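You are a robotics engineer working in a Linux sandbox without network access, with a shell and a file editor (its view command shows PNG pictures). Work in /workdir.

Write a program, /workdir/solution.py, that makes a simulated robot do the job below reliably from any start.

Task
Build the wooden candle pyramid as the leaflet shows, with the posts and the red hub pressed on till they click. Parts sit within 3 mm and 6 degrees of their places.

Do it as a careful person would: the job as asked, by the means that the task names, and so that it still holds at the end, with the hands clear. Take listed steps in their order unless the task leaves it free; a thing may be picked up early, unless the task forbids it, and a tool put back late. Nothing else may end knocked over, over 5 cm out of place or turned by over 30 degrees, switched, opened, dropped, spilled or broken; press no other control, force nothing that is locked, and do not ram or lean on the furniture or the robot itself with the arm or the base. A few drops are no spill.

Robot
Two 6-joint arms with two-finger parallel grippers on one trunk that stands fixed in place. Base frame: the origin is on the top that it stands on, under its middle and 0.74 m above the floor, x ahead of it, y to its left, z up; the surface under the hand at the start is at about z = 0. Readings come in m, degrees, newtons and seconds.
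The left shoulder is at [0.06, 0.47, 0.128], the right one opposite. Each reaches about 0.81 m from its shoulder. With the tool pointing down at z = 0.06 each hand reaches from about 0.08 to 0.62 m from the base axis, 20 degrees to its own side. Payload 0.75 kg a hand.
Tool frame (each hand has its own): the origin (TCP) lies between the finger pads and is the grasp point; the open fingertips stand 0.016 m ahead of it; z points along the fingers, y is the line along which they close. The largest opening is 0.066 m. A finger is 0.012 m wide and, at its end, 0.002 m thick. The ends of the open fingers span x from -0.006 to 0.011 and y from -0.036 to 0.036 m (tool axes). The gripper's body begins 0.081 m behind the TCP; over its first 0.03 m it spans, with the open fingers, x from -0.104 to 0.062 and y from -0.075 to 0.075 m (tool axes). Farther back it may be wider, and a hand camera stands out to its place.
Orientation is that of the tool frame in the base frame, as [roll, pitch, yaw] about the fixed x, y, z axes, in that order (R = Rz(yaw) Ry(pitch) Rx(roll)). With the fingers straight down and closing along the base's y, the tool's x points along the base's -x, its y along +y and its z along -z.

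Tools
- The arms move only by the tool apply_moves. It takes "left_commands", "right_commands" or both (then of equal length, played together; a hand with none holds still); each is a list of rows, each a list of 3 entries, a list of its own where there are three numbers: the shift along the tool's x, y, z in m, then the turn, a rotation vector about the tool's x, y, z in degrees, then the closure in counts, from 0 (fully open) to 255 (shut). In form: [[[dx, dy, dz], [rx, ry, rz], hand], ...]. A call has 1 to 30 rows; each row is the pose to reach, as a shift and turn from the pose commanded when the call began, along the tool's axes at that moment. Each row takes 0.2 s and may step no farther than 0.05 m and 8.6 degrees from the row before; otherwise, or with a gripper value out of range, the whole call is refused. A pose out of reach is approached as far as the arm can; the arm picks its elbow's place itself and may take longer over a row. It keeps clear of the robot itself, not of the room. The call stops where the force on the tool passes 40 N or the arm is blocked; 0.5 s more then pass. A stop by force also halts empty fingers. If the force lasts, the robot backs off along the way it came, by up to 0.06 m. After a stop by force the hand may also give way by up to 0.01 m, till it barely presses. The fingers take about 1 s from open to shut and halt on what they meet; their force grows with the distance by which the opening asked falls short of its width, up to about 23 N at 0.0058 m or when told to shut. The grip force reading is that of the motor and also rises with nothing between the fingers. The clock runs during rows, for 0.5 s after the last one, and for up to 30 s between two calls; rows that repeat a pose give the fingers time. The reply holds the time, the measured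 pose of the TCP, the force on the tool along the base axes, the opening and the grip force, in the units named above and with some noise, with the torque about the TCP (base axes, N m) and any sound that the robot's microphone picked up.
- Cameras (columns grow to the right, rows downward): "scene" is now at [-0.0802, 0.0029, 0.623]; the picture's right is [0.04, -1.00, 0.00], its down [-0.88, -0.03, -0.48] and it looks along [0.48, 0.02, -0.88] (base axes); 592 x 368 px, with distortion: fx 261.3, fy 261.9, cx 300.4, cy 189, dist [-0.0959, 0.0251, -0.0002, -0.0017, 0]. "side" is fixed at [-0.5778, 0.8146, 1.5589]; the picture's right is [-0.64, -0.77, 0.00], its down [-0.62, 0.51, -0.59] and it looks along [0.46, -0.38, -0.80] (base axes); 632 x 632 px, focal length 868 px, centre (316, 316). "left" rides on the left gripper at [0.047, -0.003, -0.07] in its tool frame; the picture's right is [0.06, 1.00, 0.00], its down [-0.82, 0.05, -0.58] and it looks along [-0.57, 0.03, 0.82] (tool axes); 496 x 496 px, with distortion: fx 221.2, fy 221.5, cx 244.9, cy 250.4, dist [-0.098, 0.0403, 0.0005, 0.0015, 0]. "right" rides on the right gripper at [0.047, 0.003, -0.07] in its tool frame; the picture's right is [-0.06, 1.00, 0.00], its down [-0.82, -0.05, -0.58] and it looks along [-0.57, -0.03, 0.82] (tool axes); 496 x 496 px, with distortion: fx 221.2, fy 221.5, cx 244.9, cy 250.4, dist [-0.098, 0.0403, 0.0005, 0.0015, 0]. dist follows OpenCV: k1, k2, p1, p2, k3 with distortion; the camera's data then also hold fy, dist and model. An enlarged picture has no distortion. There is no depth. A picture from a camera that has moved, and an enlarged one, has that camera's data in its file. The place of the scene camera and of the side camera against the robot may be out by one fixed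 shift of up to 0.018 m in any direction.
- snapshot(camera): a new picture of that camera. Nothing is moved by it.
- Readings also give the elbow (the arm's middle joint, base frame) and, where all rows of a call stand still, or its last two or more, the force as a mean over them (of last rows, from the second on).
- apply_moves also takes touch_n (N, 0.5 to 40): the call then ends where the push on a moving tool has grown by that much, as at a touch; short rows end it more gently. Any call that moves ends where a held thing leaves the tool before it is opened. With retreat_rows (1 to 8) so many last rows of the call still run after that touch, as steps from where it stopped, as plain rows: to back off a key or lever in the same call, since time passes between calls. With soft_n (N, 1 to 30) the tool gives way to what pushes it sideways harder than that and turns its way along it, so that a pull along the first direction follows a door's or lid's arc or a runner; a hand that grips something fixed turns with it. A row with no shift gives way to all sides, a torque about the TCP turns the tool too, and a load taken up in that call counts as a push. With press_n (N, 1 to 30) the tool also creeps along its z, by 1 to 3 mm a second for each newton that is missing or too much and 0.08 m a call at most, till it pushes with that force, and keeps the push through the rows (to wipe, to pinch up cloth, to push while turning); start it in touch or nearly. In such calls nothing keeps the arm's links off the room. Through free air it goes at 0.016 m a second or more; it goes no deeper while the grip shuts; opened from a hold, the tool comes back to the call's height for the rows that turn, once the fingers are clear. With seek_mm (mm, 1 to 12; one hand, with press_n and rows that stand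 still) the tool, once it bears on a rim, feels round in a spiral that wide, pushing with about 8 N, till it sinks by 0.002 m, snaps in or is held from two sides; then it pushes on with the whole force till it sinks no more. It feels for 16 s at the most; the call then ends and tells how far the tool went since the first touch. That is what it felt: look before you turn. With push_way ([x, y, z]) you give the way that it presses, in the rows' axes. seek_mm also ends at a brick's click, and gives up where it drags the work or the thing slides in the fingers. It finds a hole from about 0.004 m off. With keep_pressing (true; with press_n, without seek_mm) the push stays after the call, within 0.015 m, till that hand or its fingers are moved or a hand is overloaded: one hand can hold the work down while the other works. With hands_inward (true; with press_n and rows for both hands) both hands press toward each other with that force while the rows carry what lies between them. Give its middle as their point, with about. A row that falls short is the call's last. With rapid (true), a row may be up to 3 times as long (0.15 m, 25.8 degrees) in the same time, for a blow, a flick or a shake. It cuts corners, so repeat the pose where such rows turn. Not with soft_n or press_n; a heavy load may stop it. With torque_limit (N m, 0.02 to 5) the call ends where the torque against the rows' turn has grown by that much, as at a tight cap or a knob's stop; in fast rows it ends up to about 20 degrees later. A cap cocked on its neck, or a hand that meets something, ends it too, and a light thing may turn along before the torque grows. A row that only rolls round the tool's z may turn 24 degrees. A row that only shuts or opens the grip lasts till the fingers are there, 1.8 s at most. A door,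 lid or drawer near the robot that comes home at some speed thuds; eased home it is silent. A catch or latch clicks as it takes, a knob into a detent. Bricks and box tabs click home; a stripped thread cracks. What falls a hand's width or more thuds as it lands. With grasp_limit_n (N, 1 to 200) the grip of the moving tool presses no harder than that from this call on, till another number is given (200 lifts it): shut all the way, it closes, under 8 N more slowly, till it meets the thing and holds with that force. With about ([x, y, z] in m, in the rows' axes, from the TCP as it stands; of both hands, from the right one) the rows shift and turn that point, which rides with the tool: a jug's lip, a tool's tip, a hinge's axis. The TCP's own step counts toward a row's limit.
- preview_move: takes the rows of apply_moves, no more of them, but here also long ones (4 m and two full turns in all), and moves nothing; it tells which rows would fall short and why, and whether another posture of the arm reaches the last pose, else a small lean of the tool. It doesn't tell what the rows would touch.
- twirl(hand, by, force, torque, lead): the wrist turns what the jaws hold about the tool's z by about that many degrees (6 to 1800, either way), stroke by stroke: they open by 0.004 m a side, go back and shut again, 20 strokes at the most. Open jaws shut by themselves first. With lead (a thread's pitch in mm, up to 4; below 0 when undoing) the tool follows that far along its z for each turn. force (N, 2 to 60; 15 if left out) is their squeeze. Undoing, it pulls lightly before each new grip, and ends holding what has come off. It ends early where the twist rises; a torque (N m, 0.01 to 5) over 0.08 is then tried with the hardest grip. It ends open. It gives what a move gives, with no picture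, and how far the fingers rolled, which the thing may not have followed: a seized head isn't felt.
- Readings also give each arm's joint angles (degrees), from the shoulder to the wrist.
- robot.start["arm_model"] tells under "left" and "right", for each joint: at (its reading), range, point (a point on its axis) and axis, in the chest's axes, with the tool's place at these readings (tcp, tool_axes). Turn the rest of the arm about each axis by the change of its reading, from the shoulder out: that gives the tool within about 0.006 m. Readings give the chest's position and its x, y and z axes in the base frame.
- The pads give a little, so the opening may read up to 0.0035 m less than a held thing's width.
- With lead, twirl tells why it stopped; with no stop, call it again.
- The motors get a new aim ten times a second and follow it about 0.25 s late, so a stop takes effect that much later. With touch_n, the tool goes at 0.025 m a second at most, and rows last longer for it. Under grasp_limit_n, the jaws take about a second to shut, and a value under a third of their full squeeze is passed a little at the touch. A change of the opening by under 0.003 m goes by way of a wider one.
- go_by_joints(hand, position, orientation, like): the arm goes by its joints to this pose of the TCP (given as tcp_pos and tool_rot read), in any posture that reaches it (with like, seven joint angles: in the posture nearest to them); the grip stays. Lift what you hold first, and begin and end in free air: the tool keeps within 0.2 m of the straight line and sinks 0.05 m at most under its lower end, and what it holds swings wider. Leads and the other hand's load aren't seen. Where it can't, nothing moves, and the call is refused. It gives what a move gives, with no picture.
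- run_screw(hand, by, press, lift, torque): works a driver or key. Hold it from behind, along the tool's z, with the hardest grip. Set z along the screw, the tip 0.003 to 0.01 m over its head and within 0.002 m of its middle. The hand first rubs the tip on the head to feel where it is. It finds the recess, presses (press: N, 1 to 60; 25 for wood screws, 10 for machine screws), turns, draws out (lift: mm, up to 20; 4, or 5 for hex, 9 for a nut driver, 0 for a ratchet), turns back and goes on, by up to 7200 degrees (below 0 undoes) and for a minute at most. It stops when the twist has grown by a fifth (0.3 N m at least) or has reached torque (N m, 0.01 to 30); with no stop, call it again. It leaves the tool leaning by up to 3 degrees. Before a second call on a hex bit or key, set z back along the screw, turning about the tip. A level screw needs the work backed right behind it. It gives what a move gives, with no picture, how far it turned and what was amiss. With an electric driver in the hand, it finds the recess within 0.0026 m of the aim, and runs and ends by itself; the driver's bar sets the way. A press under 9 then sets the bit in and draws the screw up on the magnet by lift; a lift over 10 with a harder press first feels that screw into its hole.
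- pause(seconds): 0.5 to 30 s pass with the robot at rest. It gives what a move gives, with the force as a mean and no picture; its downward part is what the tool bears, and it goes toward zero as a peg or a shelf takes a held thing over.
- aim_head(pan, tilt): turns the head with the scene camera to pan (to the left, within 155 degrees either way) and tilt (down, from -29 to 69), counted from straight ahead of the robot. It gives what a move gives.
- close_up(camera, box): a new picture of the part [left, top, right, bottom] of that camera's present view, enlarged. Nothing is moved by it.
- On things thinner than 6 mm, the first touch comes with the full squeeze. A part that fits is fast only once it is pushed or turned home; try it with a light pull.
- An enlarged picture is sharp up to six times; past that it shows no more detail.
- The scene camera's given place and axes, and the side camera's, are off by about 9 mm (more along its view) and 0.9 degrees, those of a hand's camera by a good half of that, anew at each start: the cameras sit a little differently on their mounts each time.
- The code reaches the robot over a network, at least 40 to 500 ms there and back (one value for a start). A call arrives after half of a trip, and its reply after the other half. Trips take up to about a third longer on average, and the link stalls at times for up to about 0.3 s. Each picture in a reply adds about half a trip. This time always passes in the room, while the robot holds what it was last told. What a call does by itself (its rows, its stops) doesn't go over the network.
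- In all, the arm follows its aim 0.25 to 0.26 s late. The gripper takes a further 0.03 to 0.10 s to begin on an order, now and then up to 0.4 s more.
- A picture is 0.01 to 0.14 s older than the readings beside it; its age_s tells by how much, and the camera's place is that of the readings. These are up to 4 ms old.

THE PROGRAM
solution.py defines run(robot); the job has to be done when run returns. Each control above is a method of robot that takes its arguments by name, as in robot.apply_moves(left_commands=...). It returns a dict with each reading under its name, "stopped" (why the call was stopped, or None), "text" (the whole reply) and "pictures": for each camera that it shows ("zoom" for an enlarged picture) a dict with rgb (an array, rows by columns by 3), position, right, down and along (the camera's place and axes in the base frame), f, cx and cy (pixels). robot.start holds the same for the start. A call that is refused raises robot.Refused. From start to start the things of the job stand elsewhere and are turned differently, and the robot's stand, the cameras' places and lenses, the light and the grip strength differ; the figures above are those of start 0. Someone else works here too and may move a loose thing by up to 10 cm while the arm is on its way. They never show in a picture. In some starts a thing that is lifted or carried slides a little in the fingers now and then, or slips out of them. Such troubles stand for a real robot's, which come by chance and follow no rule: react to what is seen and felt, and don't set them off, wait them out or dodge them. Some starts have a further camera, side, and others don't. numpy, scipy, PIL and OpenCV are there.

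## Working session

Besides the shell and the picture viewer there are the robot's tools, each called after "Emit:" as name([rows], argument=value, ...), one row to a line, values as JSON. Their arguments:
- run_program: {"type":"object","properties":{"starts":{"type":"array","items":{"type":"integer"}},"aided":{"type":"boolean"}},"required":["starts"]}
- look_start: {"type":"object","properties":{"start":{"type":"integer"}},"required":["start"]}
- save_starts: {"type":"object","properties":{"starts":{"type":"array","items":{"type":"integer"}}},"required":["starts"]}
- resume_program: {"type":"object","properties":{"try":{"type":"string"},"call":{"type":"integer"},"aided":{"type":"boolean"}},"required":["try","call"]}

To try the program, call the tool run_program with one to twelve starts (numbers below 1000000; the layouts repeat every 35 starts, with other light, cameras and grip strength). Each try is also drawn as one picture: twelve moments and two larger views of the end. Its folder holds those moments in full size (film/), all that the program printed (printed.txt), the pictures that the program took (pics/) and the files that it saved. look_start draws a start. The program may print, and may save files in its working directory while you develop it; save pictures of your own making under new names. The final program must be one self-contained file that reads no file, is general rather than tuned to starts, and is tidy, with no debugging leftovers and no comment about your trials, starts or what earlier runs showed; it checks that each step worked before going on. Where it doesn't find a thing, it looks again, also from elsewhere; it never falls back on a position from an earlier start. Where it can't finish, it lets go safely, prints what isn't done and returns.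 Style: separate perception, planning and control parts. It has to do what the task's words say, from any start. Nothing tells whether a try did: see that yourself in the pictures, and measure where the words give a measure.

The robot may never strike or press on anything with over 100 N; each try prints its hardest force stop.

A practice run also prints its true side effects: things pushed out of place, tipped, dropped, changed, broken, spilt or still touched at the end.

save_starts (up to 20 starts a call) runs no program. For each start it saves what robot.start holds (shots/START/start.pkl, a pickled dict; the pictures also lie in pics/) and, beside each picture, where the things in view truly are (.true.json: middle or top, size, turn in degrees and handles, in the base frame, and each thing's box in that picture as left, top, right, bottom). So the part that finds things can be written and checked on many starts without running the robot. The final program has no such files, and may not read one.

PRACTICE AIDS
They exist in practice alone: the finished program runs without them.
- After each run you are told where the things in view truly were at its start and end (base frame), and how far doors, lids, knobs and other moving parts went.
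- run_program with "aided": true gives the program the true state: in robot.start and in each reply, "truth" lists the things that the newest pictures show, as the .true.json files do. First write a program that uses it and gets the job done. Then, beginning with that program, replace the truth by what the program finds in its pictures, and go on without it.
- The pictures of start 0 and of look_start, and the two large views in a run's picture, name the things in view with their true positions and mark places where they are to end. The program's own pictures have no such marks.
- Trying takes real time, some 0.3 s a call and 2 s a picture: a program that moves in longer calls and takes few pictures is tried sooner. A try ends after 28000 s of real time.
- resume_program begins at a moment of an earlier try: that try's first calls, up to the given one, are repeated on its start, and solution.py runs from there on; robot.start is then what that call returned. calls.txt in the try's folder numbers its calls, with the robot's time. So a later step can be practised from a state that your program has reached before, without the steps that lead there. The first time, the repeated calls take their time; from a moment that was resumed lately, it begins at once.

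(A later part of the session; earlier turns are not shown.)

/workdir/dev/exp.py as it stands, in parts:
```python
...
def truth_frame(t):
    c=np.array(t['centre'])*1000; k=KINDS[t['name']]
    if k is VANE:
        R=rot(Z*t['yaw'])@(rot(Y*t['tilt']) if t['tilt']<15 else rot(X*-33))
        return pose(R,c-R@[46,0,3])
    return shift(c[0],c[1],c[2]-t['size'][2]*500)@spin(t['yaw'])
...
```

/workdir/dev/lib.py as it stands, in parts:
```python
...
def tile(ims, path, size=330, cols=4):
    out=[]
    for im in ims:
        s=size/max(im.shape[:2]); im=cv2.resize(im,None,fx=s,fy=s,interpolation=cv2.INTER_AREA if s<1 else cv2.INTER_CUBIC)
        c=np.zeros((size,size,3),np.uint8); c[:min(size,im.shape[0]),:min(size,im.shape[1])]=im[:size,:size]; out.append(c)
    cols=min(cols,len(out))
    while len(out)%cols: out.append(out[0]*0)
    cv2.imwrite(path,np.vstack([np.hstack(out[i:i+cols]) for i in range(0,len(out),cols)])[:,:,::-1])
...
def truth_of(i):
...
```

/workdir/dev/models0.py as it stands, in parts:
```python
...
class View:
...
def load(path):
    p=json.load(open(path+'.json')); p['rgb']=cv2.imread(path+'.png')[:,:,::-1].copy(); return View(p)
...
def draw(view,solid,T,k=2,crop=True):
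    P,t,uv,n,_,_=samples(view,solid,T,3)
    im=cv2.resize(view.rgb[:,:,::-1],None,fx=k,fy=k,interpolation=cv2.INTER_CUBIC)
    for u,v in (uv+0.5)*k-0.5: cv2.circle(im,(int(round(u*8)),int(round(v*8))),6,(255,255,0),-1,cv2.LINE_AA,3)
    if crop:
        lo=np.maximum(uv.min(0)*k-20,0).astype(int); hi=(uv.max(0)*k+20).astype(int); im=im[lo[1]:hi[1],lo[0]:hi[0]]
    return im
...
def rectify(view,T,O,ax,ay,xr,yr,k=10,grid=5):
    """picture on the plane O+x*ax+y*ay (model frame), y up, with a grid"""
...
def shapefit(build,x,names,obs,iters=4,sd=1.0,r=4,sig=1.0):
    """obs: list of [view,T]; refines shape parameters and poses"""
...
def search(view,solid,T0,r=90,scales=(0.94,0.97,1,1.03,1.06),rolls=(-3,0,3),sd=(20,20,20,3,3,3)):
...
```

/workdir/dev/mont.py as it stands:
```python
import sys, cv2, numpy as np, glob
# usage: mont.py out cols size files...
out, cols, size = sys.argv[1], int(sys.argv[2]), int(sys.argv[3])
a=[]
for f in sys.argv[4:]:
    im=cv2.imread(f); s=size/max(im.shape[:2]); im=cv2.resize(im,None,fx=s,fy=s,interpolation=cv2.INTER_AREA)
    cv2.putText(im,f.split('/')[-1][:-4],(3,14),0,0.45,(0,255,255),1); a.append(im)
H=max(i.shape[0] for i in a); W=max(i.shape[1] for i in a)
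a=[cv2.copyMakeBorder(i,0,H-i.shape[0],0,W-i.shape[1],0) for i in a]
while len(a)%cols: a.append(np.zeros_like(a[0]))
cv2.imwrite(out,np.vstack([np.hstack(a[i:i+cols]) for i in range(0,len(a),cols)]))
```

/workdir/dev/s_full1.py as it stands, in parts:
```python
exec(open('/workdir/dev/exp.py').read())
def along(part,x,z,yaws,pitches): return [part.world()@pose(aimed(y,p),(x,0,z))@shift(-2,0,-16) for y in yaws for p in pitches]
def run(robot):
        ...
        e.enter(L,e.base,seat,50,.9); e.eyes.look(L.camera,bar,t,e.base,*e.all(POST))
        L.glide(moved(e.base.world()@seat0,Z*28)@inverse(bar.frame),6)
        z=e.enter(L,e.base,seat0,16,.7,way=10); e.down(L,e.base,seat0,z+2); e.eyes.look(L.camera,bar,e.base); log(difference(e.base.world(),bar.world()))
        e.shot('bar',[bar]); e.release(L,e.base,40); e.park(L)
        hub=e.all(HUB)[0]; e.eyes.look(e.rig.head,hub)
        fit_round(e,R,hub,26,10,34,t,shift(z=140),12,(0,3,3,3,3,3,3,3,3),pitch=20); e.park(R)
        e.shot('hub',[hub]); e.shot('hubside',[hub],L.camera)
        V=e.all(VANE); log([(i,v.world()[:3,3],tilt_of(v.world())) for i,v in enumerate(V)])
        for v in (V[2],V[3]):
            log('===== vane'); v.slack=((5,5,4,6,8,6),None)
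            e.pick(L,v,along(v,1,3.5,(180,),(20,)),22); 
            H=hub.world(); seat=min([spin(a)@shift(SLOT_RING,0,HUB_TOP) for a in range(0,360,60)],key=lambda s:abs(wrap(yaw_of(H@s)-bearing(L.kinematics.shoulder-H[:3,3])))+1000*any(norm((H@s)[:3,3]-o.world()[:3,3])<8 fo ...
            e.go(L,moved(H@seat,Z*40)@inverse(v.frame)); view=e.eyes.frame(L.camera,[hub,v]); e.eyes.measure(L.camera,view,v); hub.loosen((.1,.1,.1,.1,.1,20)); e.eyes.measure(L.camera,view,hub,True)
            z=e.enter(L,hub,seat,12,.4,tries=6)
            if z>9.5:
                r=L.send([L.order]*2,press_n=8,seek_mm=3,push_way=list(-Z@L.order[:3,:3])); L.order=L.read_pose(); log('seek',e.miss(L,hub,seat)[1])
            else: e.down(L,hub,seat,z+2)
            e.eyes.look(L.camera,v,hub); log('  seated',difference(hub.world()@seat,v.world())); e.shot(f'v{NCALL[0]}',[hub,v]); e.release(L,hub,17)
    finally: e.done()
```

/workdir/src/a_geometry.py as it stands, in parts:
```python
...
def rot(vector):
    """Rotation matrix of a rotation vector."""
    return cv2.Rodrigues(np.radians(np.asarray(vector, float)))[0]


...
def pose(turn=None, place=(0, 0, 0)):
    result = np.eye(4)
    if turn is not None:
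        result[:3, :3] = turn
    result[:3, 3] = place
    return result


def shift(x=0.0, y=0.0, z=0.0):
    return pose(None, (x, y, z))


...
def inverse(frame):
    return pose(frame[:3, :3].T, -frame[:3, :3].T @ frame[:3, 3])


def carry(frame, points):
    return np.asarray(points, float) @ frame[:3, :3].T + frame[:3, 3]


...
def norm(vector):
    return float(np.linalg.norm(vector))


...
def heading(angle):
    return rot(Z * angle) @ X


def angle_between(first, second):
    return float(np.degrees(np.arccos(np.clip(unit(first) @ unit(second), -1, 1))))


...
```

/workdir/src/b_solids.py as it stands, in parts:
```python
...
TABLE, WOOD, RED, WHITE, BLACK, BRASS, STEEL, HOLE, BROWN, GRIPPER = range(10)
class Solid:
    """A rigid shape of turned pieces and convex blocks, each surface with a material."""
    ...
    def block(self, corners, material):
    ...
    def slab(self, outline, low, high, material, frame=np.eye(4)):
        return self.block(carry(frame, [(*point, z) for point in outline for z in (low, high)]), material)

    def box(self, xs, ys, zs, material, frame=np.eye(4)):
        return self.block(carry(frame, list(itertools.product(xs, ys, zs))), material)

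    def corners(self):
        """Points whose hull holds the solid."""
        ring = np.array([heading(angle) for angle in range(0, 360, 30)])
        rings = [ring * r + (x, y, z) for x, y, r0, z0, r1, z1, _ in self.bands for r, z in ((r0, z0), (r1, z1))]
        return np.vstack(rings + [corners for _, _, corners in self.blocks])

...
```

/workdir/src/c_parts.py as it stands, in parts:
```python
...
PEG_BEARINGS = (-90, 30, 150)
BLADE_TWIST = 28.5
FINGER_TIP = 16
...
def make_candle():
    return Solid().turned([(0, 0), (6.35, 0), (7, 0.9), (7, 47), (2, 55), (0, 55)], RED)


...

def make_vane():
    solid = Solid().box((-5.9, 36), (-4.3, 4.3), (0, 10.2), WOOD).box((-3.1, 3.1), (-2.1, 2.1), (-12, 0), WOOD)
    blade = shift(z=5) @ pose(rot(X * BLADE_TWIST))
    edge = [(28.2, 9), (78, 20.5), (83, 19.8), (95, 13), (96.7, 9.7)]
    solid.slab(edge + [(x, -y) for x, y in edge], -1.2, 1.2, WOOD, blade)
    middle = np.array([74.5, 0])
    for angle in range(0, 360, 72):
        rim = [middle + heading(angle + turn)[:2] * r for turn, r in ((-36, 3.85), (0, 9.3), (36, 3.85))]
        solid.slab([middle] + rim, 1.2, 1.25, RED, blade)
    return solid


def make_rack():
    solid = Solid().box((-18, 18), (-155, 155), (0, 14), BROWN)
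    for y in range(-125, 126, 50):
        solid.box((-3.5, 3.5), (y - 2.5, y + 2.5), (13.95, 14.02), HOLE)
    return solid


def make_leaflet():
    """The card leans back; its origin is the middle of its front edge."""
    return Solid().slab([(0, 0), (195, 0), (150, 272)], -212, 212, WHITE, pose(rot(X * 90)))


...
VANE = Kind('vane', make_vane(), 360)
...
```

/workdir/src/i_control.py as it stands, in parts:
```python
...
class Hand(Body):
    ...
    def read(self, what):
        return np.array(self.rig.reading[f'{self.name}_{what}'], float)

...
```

View /workdir/pics/a.png

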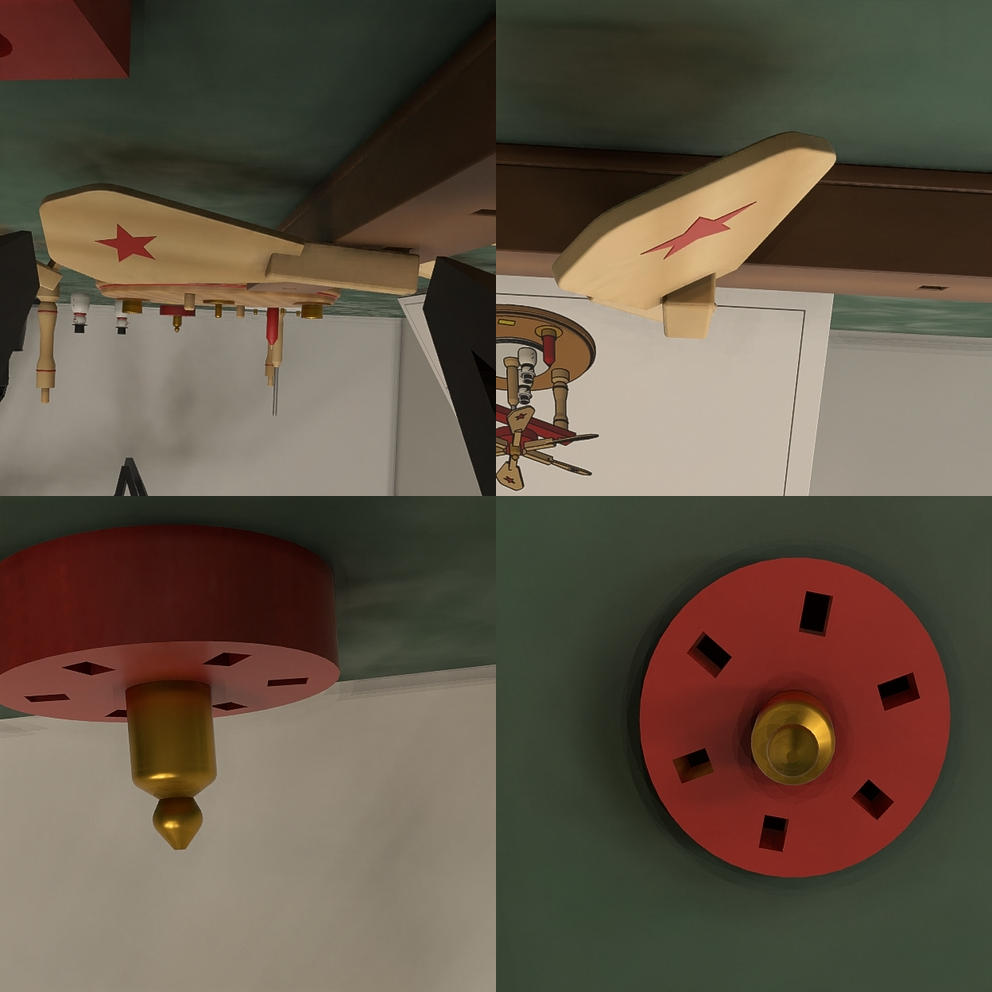

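```bash
cd /workdir; export OMP_NUM_THREADS=1; rm -f pics/a.png; python dev/mont.py pics/a.png 3 496 runs/006_start0/pics/{073,079,086,094,100,106}_zoom.png; cat runs/006_start0/pics/094_zoom.json; cat dev/models0.py | cut -c1-240 | sed -n 1,114p
```

```text
{"position": [0.2616, 0.1981, 0.1907], "right": [0.894, 0.446, 0.0422], "down": [0.4441, -0.8947, 0.0487], "along": [0.0595, -0.0248, -0.998], "f": 690.0, "cx": 269.4, "cy": 270.6, "age_s": 0.033}exec(open('/workdir/src/a_geometry.py').read()); exec(open('/workdir/src/b_solids.py').read())
import json, pickle, glob
class View:
    def __init__(s, pic):
        s.f=pic['f']; s.cx=pic['cx']; s.cy=pic['cy']; rgb=pic['rgb']
        if 'dist' in pic:
            K=np.array([[s.f,0,s.cx],[0,pic['fy'],s.cy],[0,0,1]]); K2=K.copy(); K2[1,1]=s.f
            rgb=cv2.undistort(rgb,K,np.array(pic['dist']),None,K2)
        s.rgb=rgb; s.T=pose(np.c_[pic['right'],pic['down'],pic['along']],np.array(pic['position'])*1000)
        u,_,vt=np.linalg.svd(s.T[:3,:3]); s.T[:3,:3]=u@vt
        s.lab=cv2.cvtColor(rgb.astype(np.float32)/255,cv2.COLOR_RGB2Lab)
    def project(s,P): return P[...,:2]/P[...,2:]*s.f+[s.cx,s.cy]
    def rays(s,uv): return unit(np.c_[(uv-[s.cx,s.cy])/s.f,np.ones(len(uv))])
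def load(path):
    p=json.load(open(path+'.json')); p['rgb']=cv2.imread(path+'.png')[:,:,::-1].copy(); return View(p)
def samples(view,solid,T,px=5):
    Ti=inverse(T); eye=Ti[:3,3]
    P,t=solid.contours(eye,px*norm(eye)/view.f)
    C=carry(T,P); uv=view.project(C); h,w=view.rgb.shape[:2]
    ok=(C[:,2]>10)&(uv>3).all(1)&(uv<[w-4,h-4]).all(1)
    P,t,uv=P[ok],t[ok],uv[ok]
    d=np.linalg.norm(P-eye,axis=1)
    far,_,_=solid.cast(eye,unit(P-eye)); ok=far>d-0.6
    P,t,uv,d=P[ok],t[ok],uv[ok],d[ok]
    tt=unit(view.project(carry(T,P+t*0.1))-uv); n=np.c_[-tt[:,1],tt[:,0]]
    a=solid.cast(eye,view.rays(uv-n*0.8)@T[:3,:3]); b=solid.cast(eye,view.rays(uv+n*0.8)@T[:3,:3])
    with np.errstate(all='ignore'):
        ok=(a[1]!=b[1])|((a[2]*b[2]).sum(1)<0.5)|(np.abs(a[0]-b[0])>6)
    return P[ok],t[ok],uv[ok],n[ok],a[1][ok],b[1][ok]
def profiles(view,uv,n,r):
    s=np.arange(-r-1,r+2); tt=np.c_[n[:,1],-n[:,0]]; acc=0
    for k in (-1.5,0,1.5):
        q=(uv[:,None]+n[:,None]*s[None,:,None]+tt[:,None]*k).astype(np.float32)
        acc=acc+cv2.remap(view.lab,q[...,0],q[...,1],cv2.INTER_LINEAR,borderMode=cv2.BORDER_REPLICATE)/3
    return np.linalg.norm((acc[:,2:]-acc[:,:-2])*[0.6,1,1],axis=2)
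def match(view,uv,n,r,sig):
    g=profiles(view,uv,n,r+1); c=g[:,1:-1]; pk=(c>=g[:,:-2])&(c>g[:,2:])&(c>1.5)
    s=np.arange(-r,r+1)
    off=s+np.clip(0.5*(g[:,:-2]-g[:,2:])/np.minimum(g[:,:-2]-2*c+g[:,2:],-1e-6),-.5,.5)
    sc=pk*(c/(c+8))/(1+(off/sig)**2)
    i=sc.argmax(1); k=np.arange(len(i))
    return off[k,i],(pk*c/(c+8))[k,i]/(1+(off[k,i]/sig)**2)**2
def jac(view,T,P,n):
    C=carry(T,P); g=np.c_[n*view.f/C[:,2:],-(n*C[:,:2]).sum(1)*view.f/C[:,2]**2]@T[:3,:3]
    return np.c_[g,np.radians(np.cross(P,g))]
def vote(view,solid,T,r):
    P,t,uv,n,_,_=samples(view,solid,T,6); R=int(r*1.42)+1
    g=profiles(view,uv,n,R); g=ndimage.gaussian_filter1d(ndimage.maximum_filter1d(g/(g+8),5,axis=1),1.5,axis=1)
    d=np.stack(np.meshgrid(np.arange(-r,r+1,2),np.arange(-r,r+1,2)),-1).reshape(-1,2)
    sc=np.take_along_axis(g,np.round(n@d.T).astype(int)+R,1).mean(0); best=d[sc.argmax()]
    c=uv.mean(0); a,b=view.rays(np.array([c,c+best]))
    return pose(turn_between(a,b))@T
def fit(view,solid,T,sd=(20,20,20,4,4,4),sched=((14,8),(10,5),(8,3),(5,2),(4,1.2),(3,0.8),(3,0.8))):
    T0=T; W=np.diag(1/np.array(sd,float)**2)
    for r,sig in sched:
      for _ in range(2):
        P,t,uv,n,_,_=samples(view,solid,T); e,w=match(view,uv,n,r,sig); J=jac(view,T,P,n); w=w/sig**2
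        T=nudge(T,np.linalg.solve(J.T@(J*w[:,None])+W,J.T@(w*e)+W@difference(T,T0)))
    return T,(np.abs(e)<1).mean()
def draw(view,solid,T,k=2,crop=True):
    P,t,uv,n,_,_=samples(view,solid,T,3)
    im=cv2.resize(view.rgb[:,:,::-1],None,fx=k,fy=k,interpolation=cv2.INTER_CUBIC)
    for u,v in (uv+0.5)*k-0.5: cv2.circle(im,(int(round(u*8)),int(round(v*8))),6,(255,255,0),-1,cv2.LINE_AA,3)
    if crop:
        lo=np.maximum(uv.min(0)*k-20,0).astype(int); hi=(uv.max(0)*k+20).astype(int); im=im[lo[1]:hi[1],lo[0]:hi[0]]
    return im
def tile(ims,name,H=700):
    cv2.imwrite(name,np.hstack([cv2.resize(i,None,fx=H/i.shape[0],fy=H/i.shape[0],interpolation=cv2.INTER_AREA)[:H] if i.shape[0]!=H else i for i in ims]))
def rectify(view,T,O,ax,ay,xr,yr,k=10,grid=5):
    """picture on the plane O+x*ax+y*ay (model frame), y up, with a grid"""
    xs=np.arange(xr[0]*k,xr[1]*k)/k; ys=np.arange(yr[1]*k,yr[0]*k,-1)/k
    P=np.array(O)+xs[None,:,None]*ax+ys[:,None,None]*ay
    q=view.project(carry(T,P)).astype(np.float32)
    im=cv2.remap(view.rgb[:,:,::-1],q[...,0],q[...,1],cv2.INTER_CUBIC); g=im.copy()
    for x in range(int(np.ceil(xr[0]/grid))*grid,int(xr[1]),grid):
        u=int((x-xr[0])*k); cv2.line(g,(u,0),(u,9999),(255,255,0),1); cv2.putText(im,str(x),(u+2,12),0,0.35,(0,255,255))
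    for y in range(int(np.ceil(yr[0]/grid))*grid,int(yr[1]),grid):
        v=int((yr[1]-y)*k); cv2.line(g,(0,v),(9999,v),(255,255,0),1); cv2.putText(im,str(y),(2,v-2),0,0.35,(0,255,255))
    return cv2.addWeighted(im,0.75,g,0.25,0)
def shapefit(build,x,names,obs,iters=4,sd=1.0,r=4,sig=1.0):
    """obs: list of [view,T]; refines shape parameters and poses"""
    from scipy.spatial import cKDTree
    x=dict(x); x0=dict(x); m=len(names)
    for it in range(iters):
        H=np.zeros((m+6*len(obs),)*2); g=np.zeros(len(H)); S=build(x)
        pert=[build({**x,k:x[k]+0.02}) for k in names]
        for j,(view,T) in enumerate(obs):
            P,t,uv,n,_,_=samples(view,S,T,3); e,w=match(view,uv,n,r,sig); Jp=jac(view,T,P,n); J=np.zeros((len(P),len(H)))
            J[:,m+6*j:m+6*j+6]=Jp; eye=inverse(T)[:3,3]
            for i,S2 in enumerate(pert):
                Q,tq=S2.contours(eye,0.25); 
                _,idx=cKDTree(Q).query(P,k=4); idx=idx[np.arange(len(P)),np.abs((tq[idx]*t[:,None]).sum(2)).round(2).argmax(1)]
                d=Q[idx]-P; d-=unit(t+tq[idx]*np.sign((tq[idx]*t).sum(1))[:,None])*(d*unit(t+tq[idx]*np.sign((tq[idx]*t).sum(1))[:,None])).sum(1)[:,None]
                d[np.linalg.norm(d,axis=1)>0.06]=0
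                J[:,i]=(Jp[:,:3]*d).sum(1)/0.02
            H+=J.T@(J*w[:,None]); g+=J.T@(w*e)
        H+=np.diag([1/sd**2]*m+[1e-2]*6*len(obs)); g[:m]+=[(x0[k]-x[k])/sd**2 for k in names]
        d=np.linalg.solve(H,g)
        for i,k in enumerate(names): x[k]=float(x[k]+d[i])
        for j,o in enumerate(obs): o[1]=nudge(o[1],d[m+6*j:m+6*j+6])
    s=np.sqrt(np.diag(np.linalg.inv(H)))
    print(', '.join(f'{k}={x[k]:.2f}({s[i]:.2f})' for i,k in enumerate(names)))
    return x
def search(view,solid,T0,r=90,scales=(0.94,0.97,1,1.03,1.06),rolls=(-3,0,3),sd=(20,20,20,3,3,3)):
    best=None
    for s in scales:
        for ro in rolls:
            T=T0.copy(); T[:3,3]*=s; T=pose(rot(unit(T[:3,3])*ro))@T
            try:
                T=vote(view,solid,T,r); T,q=fit(view,solid,T,sd=sd,sched=((10,6),(8,3),(4,1.5)))
            except Exception as e: continue
            P,t,uv,n,_,_=samples(view,solid,T); e,w=match(view,uv,n,4,1.5); q=w.mean()
            if best is None or q>best[1]: best=(T,q)
    return best
```

View /workdir/pics/a.png

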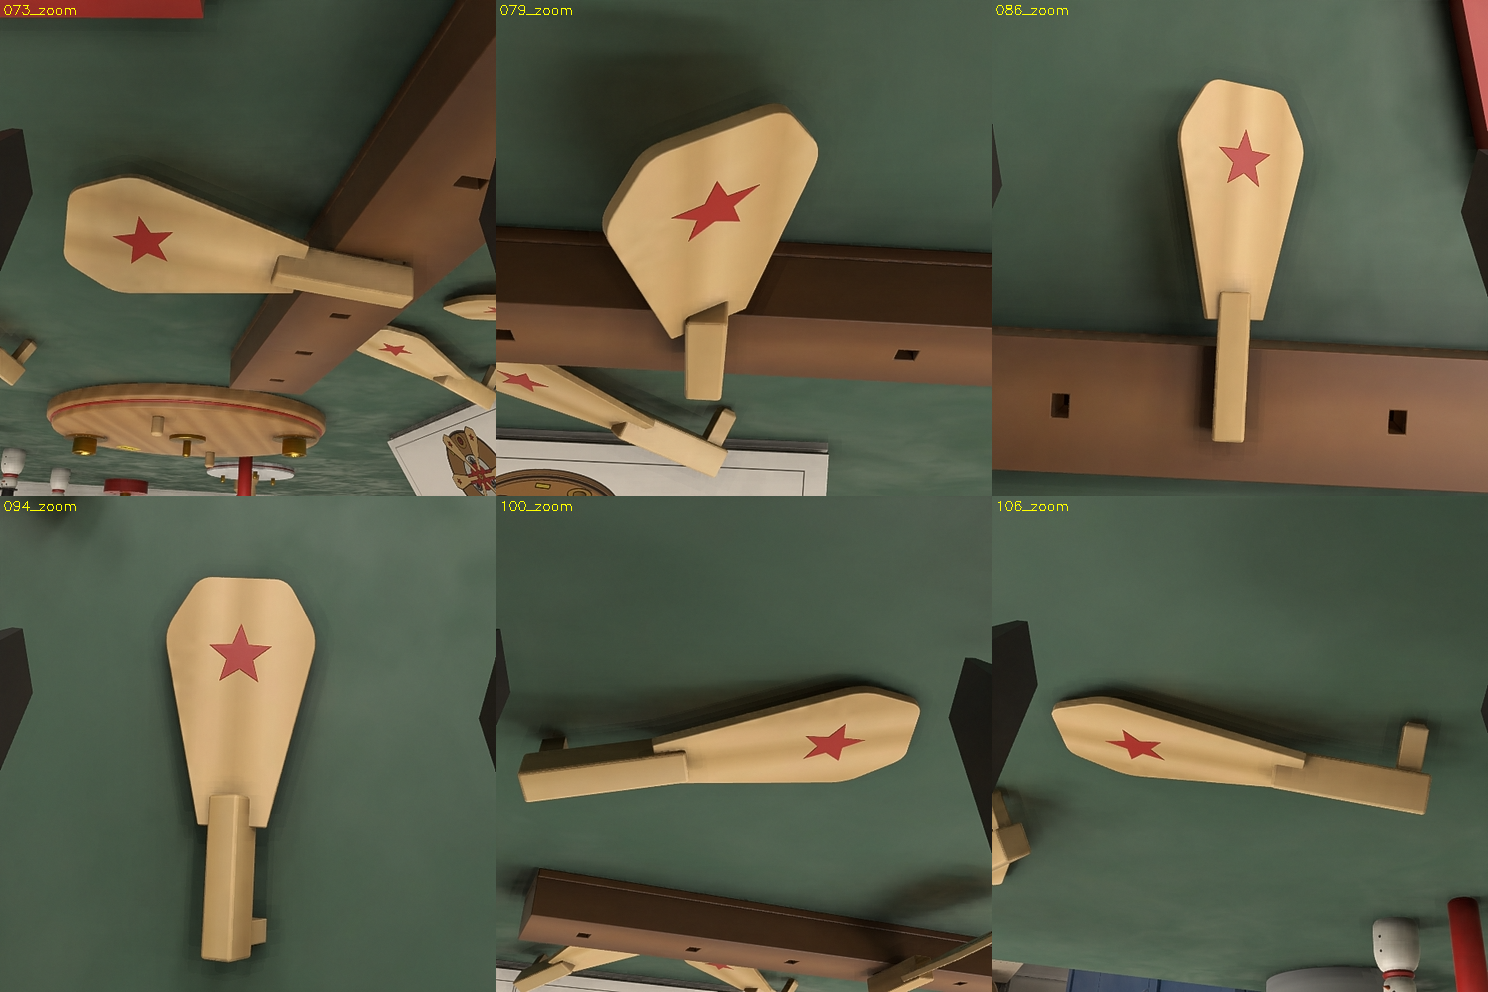

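```bash
cd /workdir; export OMP_NUM_THREADS=1; rm -f pics/a.png; cat > dev/t11.py <<'EOF'
exec(open('/workdir/dev/models0.py').read())
np.set_printoptions(precision=2,suppress=True,linewidth=200)
class P:
    def __init__(s,d): s.__dict__.update(d)
def vane(x):
    x=P(x)
    S=Solid().box((x.s0,x.s1),(-x.sw,x.sw),(0,x.sh),WOOD).box((-x.pl,x.pl),(-x.pw,x.pw),(-x.pd,0),WOOD)
    blade=shift(z=x.bz)@pose(rot(X*x.tw*10))
    edge=[(x.x0,x.y0),(x.x1,x.y1),(x.x2,x.y2),(x.x3,x.y3),(x.s0+102,x.y4)]
    S.slab(edge+[(a,-b) for a,b in edge],-x.t,x.t,WOOD,blade)
    m=np.array([x.st,0])
    for a in range(0,360,72):
        rim=[m+heading(a+t)[:2]*r for t,r in((-36,x.ri),(0,x.ro),(36,x.ri))]
        S.slab([m]+rim,x.t,x.t+.05,RED,blade)
    return S
x=dict(s0=-5.9,s1=36,sw=4.2,sh=10.1,pl=3.05,pw=2.05,pd=12,bz=5,tw=2.85,x0=28.2,y0=9,x1=78,y1=20.5,x2=83,y2=19.8,x3=94.4,y3=13,y4=9.7,t=1.2,st=74.5,ri=3.85,ro=9.3)
K=pickle.load(open('runs/007_start0/keep.pkl','rb'))
def W(c,yaw,rack):
    R=rot(Z*yaw)@(rot(Y*4) if rack else rot(Y*8)@rot(X*-33)); return pose(R,np.array(c)-R@[45,0,3])
obs=[]
for n,w in [('073',1),('079',1),('086',1),('094',0),('100',0),('106',0),('vane_side',1),('vane_end',1)]:
    v=View(K[n]) if n in K else load(f'runs/006_start0/pics/{n}_zoom')
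    T=inverse(v.T)@(W((369,343,20),180,1) if w else W((266,196,6),114,0))
    T,q=search(v,vane(x),T,r=110,scales=(.95,1,1.05),sd=(20,20,20,5,5,5)); obs.append([v,T]); print(n,q,flush=True)
pickle.dump((x,obs),open('dev/fit_vane.pkl','wb'))
ims=[draw(v,vane(x),T,k=1,crop=False) for v,T in obs]
cv2.imwrite('pics/a.png',np.vstack([np.hstack(ims[:4]),np.hstack(ims[4:])])[::1,::1])
EOF
time python dev/t11.py
```

```text
073 0.5188353739988627
079 0.5371946831125715
086 0.6388326567783865
094 0.6399065715487903
100 0.5923192711884597
106 0.5696284418331468
vane_side 0.4906249624517952
vane_end 0.4138934703600991
real	0m15.285s
user	0m13.362s
sys	0m2.243s
```

View /workdir/pics/a.png

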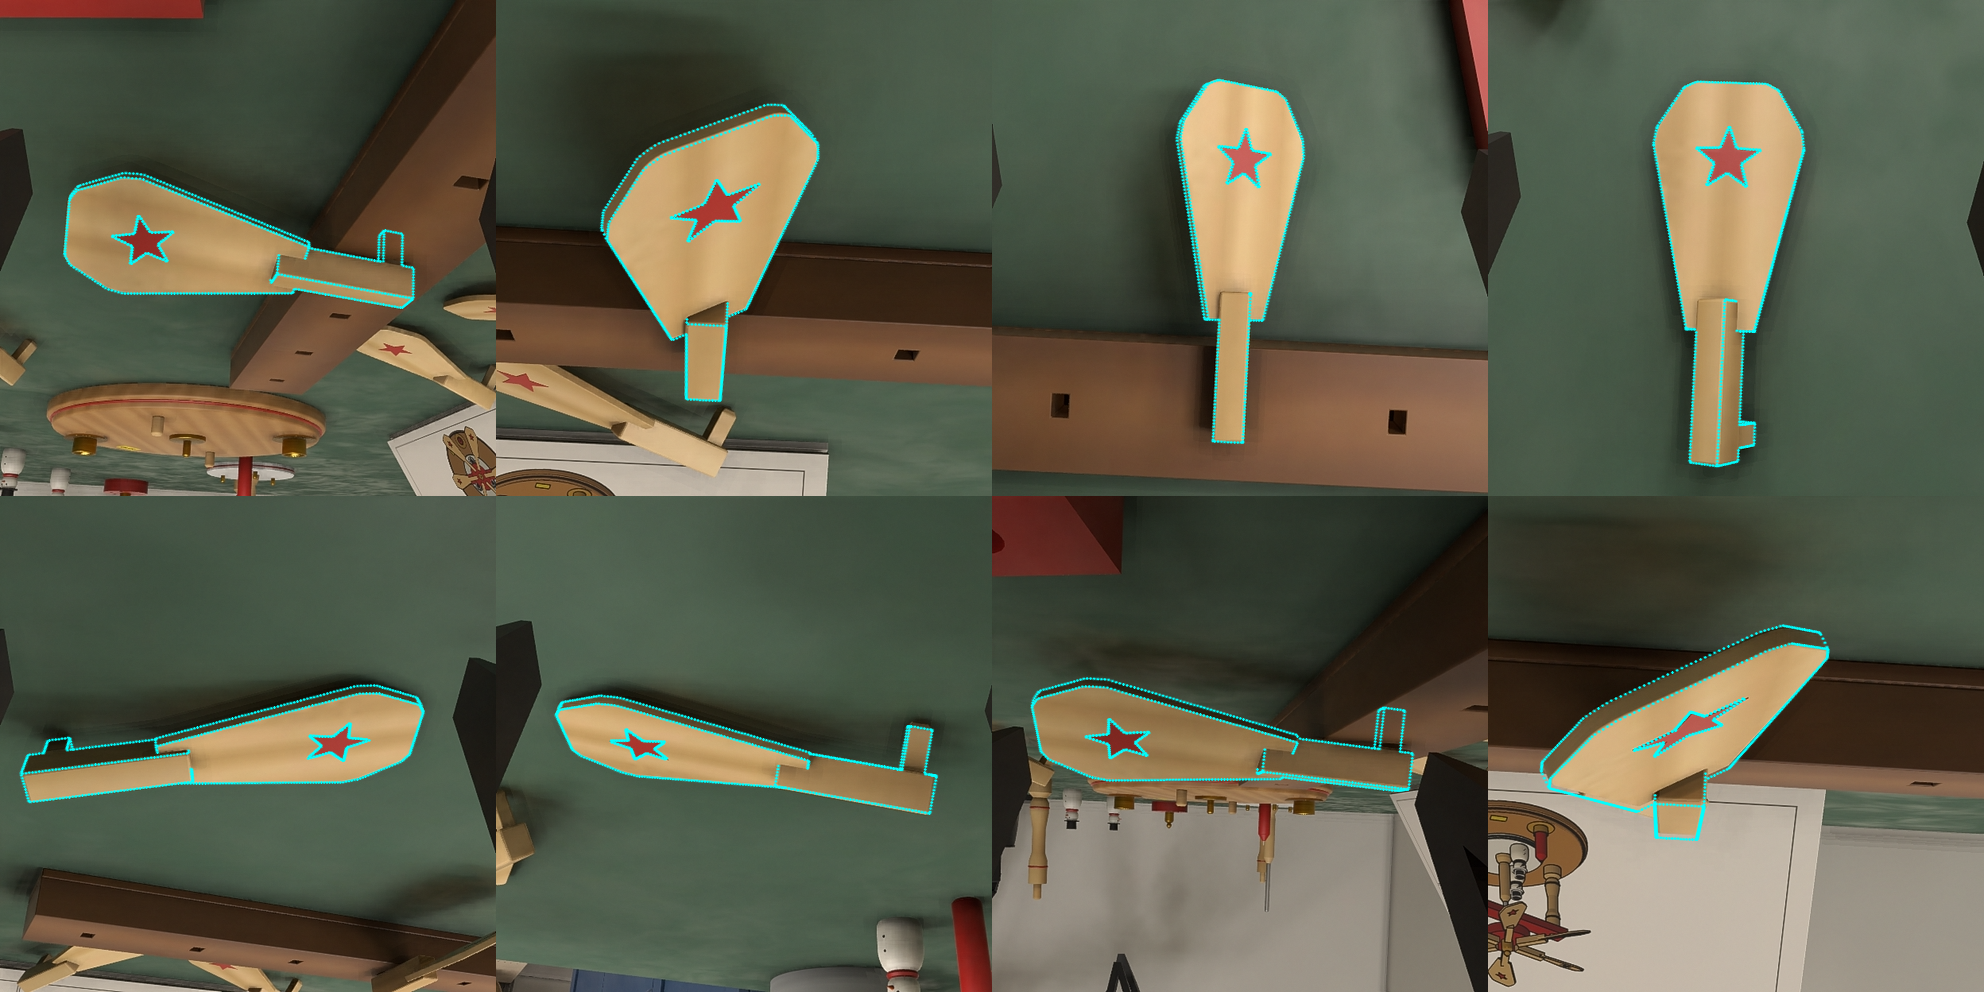

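```bash
cd /workdir; export OMP_NUM_THREADS=1; rm -f pics/a.png; cat > dev/t12.py <<'EOF'
src=open('/workdir/dev/t11.py').read(); exec(src[:src.index("K=pickle")])
x,obs=pickle.load(open('dev/fit_vane.pkl','rb'))
x=shapefit(vane,x,list(x),obs,4,1.0,4,1.5); x=shapefit(vane,x,list(x),obs,3,1.0,3,.8)
pickle.dump((x,obs),open('dev/fit_vane2.pkl','wb'))
S=vane(x); C=S.corners(); print('bbox',C.min(0),C.max(0))
for v,T in obs:
    W=v.T@T; print(W[:3,3],Rotation.from_matrix(W[:3,:3]).as_euler('xyz',degrees=True))
from scipy.spatial import ConvexHull
h=ConvexHull(C); seen=set()
for eq,sim in zip(h.equations,h.simplices):
    up=-eq[:3]; com=np.array([42,0,4.6]); d=-(eq[:3]@com+eq[3]); foot=com+eq[:3]*d
    key=tuple(eq.round(3))
    tri=C[sim]; b=np.linalg.lstsq(np.vstack([tri.T,np.ones(3)]),np.r_[foot,1],rcond=None)[0]
    if b.min()>-.05: print('rest: roll',np.degrees(np.arctan2(up[1],up[2])).round(1),'pitch',np.degrees(-np.arcsin(up[0])).round(1),'tilt',angle_between(up,Z),'origin z',round(-eq[3],2),'centre z',round(up@((C.min(0)+C.max(0))/2)-eq[3],2),tri.round(1).tolist(),b)
ims=[rectify(obs[2][0],obs[2][1]@pose(rot(Y*-4)),[0,0,-.4],X,Y,(-30,30),(-65,65),k=6),rectify(obs[5][0],obs[5][1],[0,-x['pw'],0],X,Z,(-12,20),(-18,14),k=24,grid=2)]
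tile(ims,'pics/a.png',700)
EOF
time python dev/t12.py
```

```text
s0=-5.82(0.07), s1=35.79(0.10), sw=4.35(0.01), sh=10.33(0.05), pl=3.20(0.04), pw=2.33(0.13), pd=11.96(0.11), bz=5.05(0.05), tw=2.85(0.01), x0=28.04(0.09), y0=9.00(0.03), x1=77.59(0.17), y1=20.43(0.05), x2=82.61(0.17), y2=19.59(0.07), x3=94.39(0.12), y3=12.99(0.08), y4=9.68(0.13), t=1.15(0.01), st=74.08(0.07), ri=3.84(0.03), ro=9.25(0.06)
s0=-5.83(0.07), s1=35.82(0.11), sw=4.36(0.02), sh=10.30(0.05), pl=3.21(0.04), pw=2.36(0.15), pd=12.00(0.12), bz=4.98(0.05), tw=2.86(0.01), x0=28.05(0.09), y0=8.99(0.03), x1=77.62(0.19), y1=20.45(0.05), x2=82.65(0.19), y2=19.61(0.08), x3=94.44(0.13), y3=13.01(0.08), y4=9.67(0.15), t=1.16(0.01), st=74.10(0.08), ri=3.83(0.03), ro=9.25(0.07)
bbox [ -5.83 -18.51 -12.  ] [96.17 18.51 15.78]
[412.69 340.1   19.03] [  -1.06    3.87 -179.93]
[417.65 335.4   24.56] [  0.09   4.4  179.68]
[416.9  341.72  18.88] [  -0.87    5.19 -179.98]
[284.28 150.39  10.06] [-30.1   10.36 113.88]
[285.99 148.79  13.68] [-31.63   9.89 113.35]
[281.31 154.14  10.12] [-31.66   9.21 114.47]
[410.53 339.26  19.12] [ -1.05   3.6  179.83]
[413.94 333.24  22.55] [  0.52   3.83 179.39]
rest: roll 165.9 pitch 0.0 tilt 165.8713776435735 origin z 11.05 centre z 9.22 [[77.6, 17.4, 15.8], [35.8, -4.4, 10.3], [-5.8, -4.4, 10.3]] [ 0.13  0.9  -0.02]
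rest: roll -28.6 pitch 9.1 tilt 29.875017288699492 origin z 12.03 centre z 6.52 [[3.2, 2.4, -12.0], [96.2, -7.9, -0.7], [96.2, 9.0, 8.6]] [0.57 0.05 0.38]
rest: roll -78.9 pitch -7.7 tilt 78.9880213805799 origin z 5.02 centre z 11.41 [[-3.2, 2.4, -12.0], [-5.8, 4.4, 0.0], [77.6, 18.5, 13.7]] [0.42 0.04 0.54]
rest: roll 158.2 pitch 3.8 tilt 157.8902945598285 origin z 13.52 centre z 8.79 [[82.7, 16.7, 15.4], [94.4, 10.9, 12.2], [35.8, -4.4, 10.3]] [0.03 0.09 0.88]
rest: roll 151.4 pitch 5.3 tilt 150.9736907837907 origin z 14.39 centre z 8.56 [[96.2, 7.9, 10.6], [96.2, -9.0, 1.4], [35.8, -4.4, 10.3]] [0.11 0.01 0.89]
rest: roll 153.9 pitch 4.8 tilt 153.5199768008422 origin z 14.15 centre z 8.65 [[96.2, 7.9, 10.6], [94.4, 10.9, 12.2], [35.8, -4.4, 10.3]] [0.07 0.04 0.89]
rest: roll 180.0 pitch -90.0 tilt 90.0 origin z 5.83 centre z 51.0 [[-5.8, 4.4, 0.0], [-5.8, -4.4, 10.3], [-5.8, -4.4, 0.0]] [0.5  0.45 0.05]
rest: roll 0.0 pitch -77.7 tilt 77.67515225365446 origin z 5.69 centre z 50.23 [[-3.2, 2.4, -12.0], [-5.8, 4.4, 0.0], [-5.8, -4.4, 0.0]] [0.47 0.14 0.39]
rest: roll 0.0 pitch 90.0 tilt 90.0 origin z 96.17 centre z 51.0 [[96.2, 7.9, 10.6], [96.2, -7.9, -0.7], [96.2, 9.0, 8.6]] [0.36 0.51 0.13]
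real	0m12.152s
user	0m11.411s
sys	0m0.753s
```

View /workdir/pics/a.png

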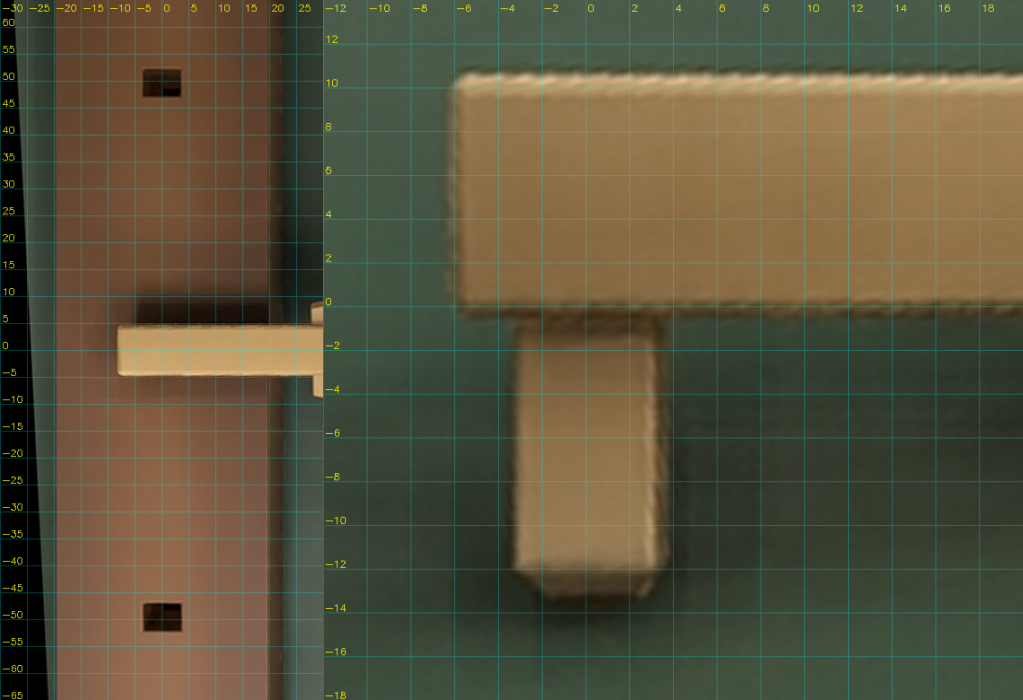

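```bash
cd /workdir; export OMP_NUM_THREADS=1
python - <<'EOF'
p='src/c_parts.py'; s=open(p).read()
a=s.index("def make_vane"); b=s.index("def make_leaflet")
s=s[:a]+'''def make_vane():
    solid = Solid().box((-5.9, 35.9), (-4.25, 4.25), (0, 10.2), WOOD)
    peg = [(x, y, z) for x in (-1, 1) for y in (-1, 1) for z in (0, -12)]
    tip = [(x * 2.2, y * 1.2, -13.2) for x in (-1, 1) for y in (-1, 1)]
    solid.block(np.vstack([np.array(peg) * (3.15, 2.15, 1), tip]), WOOD)
    blade = shift(z=5) @ pose(rot(X * BLADE_TWIST))
    edge = [(28, 9), (77.6, 20.4), (82.6, 19.6), (94.4, 13), (96.1, 9.7)]
    solid.slab(edge + [(x, -y) for x, y in edge], -1.15, 1.15, WOOD, blade)
    middle = np.array([74.1, 0])
    for angle in range(0, 360, 72):
        rim = [middle + heading(angle + turn)[:2] * r for turn, r in ((-36, 3.83), (0, 9.25), (36, 3.83))]
        solid.slab([middle] + rim, 1.15, 1.2, RED, blade)
    return solid


def make_rack():
    solid = Solid().box((-20, 20), (-150, 150), (0, RACK_TOP), BROWN)
    for y in range(-125, 126, 50):
        solid.box((-3.5, 3.5), (y - 2.5, y + 2.5), (RACK_TOP - 0.05, RACK_TOP + 0.02), HOLE)
    return solid


'''+s[b:]
s=s.replace("BLADE_TWIST = 28.5","BLADE_TWIST, RACK_TOP = 28.6, 20")
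s=s.replace("(7, 47), (2, 55), (0, 55)], RED)","(7, 47), (2, 55), (0, 55)], RED)")
open(p,'w').write(s)
p='dev/exp.py'; s=open(p).read()
s=s.replace("""        R=rot(Z*t['yaw'])@(rot(Y*t['tilt']) if t['tilt']<15 else rot(X*-33))
        return pose(R,c-R@[46,0,3])""","""        R=rot(Z*t['yaw'])@(rot(Y*t['tilt']) if t['tilt']<15 else rot(Y*9.7)@rot(X*-31.5))
        return pose(R,c-R@[45,0,1.3])""")
open(p,'w').write(s)
EOF
sed -i 's/z=e.enter(L,hub,seat,12,.4,tries=6)/z=e.enter(L,hub,seat,13,.6,tries=5)/; s/for v in (V\[2\],V\[3\]):/for v in sorted(V,key=lambda v:norm(v.world()[:2,3]-(350,260)))[:2]:/' dev/s_full1.py; cp dev/s_full1.py solution.py
python - <<'EOF'
import os; os.chdir('/tmp')
exec(open('/workdir/dev/exp.py').read())
for t in truth_of(0):
    if 'vane' in t['name']:
        f=truth_frame(t); print(f[:3,3], carry(f,VANE.solid.corners())[:,2].min(), norm(f[:2,3]-(350,260)))
EOF
```

```text
[228.69 568.35  12.49] -1.115983714347589 331.3493872895556
[188.98 246.93  12.49] -1.115983714347589 161.5446125154554
[413.98 343.    21.84] 8.520898347481113 104.79778988717356
[284.74 155.58  12.49] -1.1159837143475873 123.1335364906933
[528.63 346.44  12.49] -1.1159837143475873 198.44562683070606
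[533.65 188.69  12.49] -1.115983714347589 197.00799497762156
```

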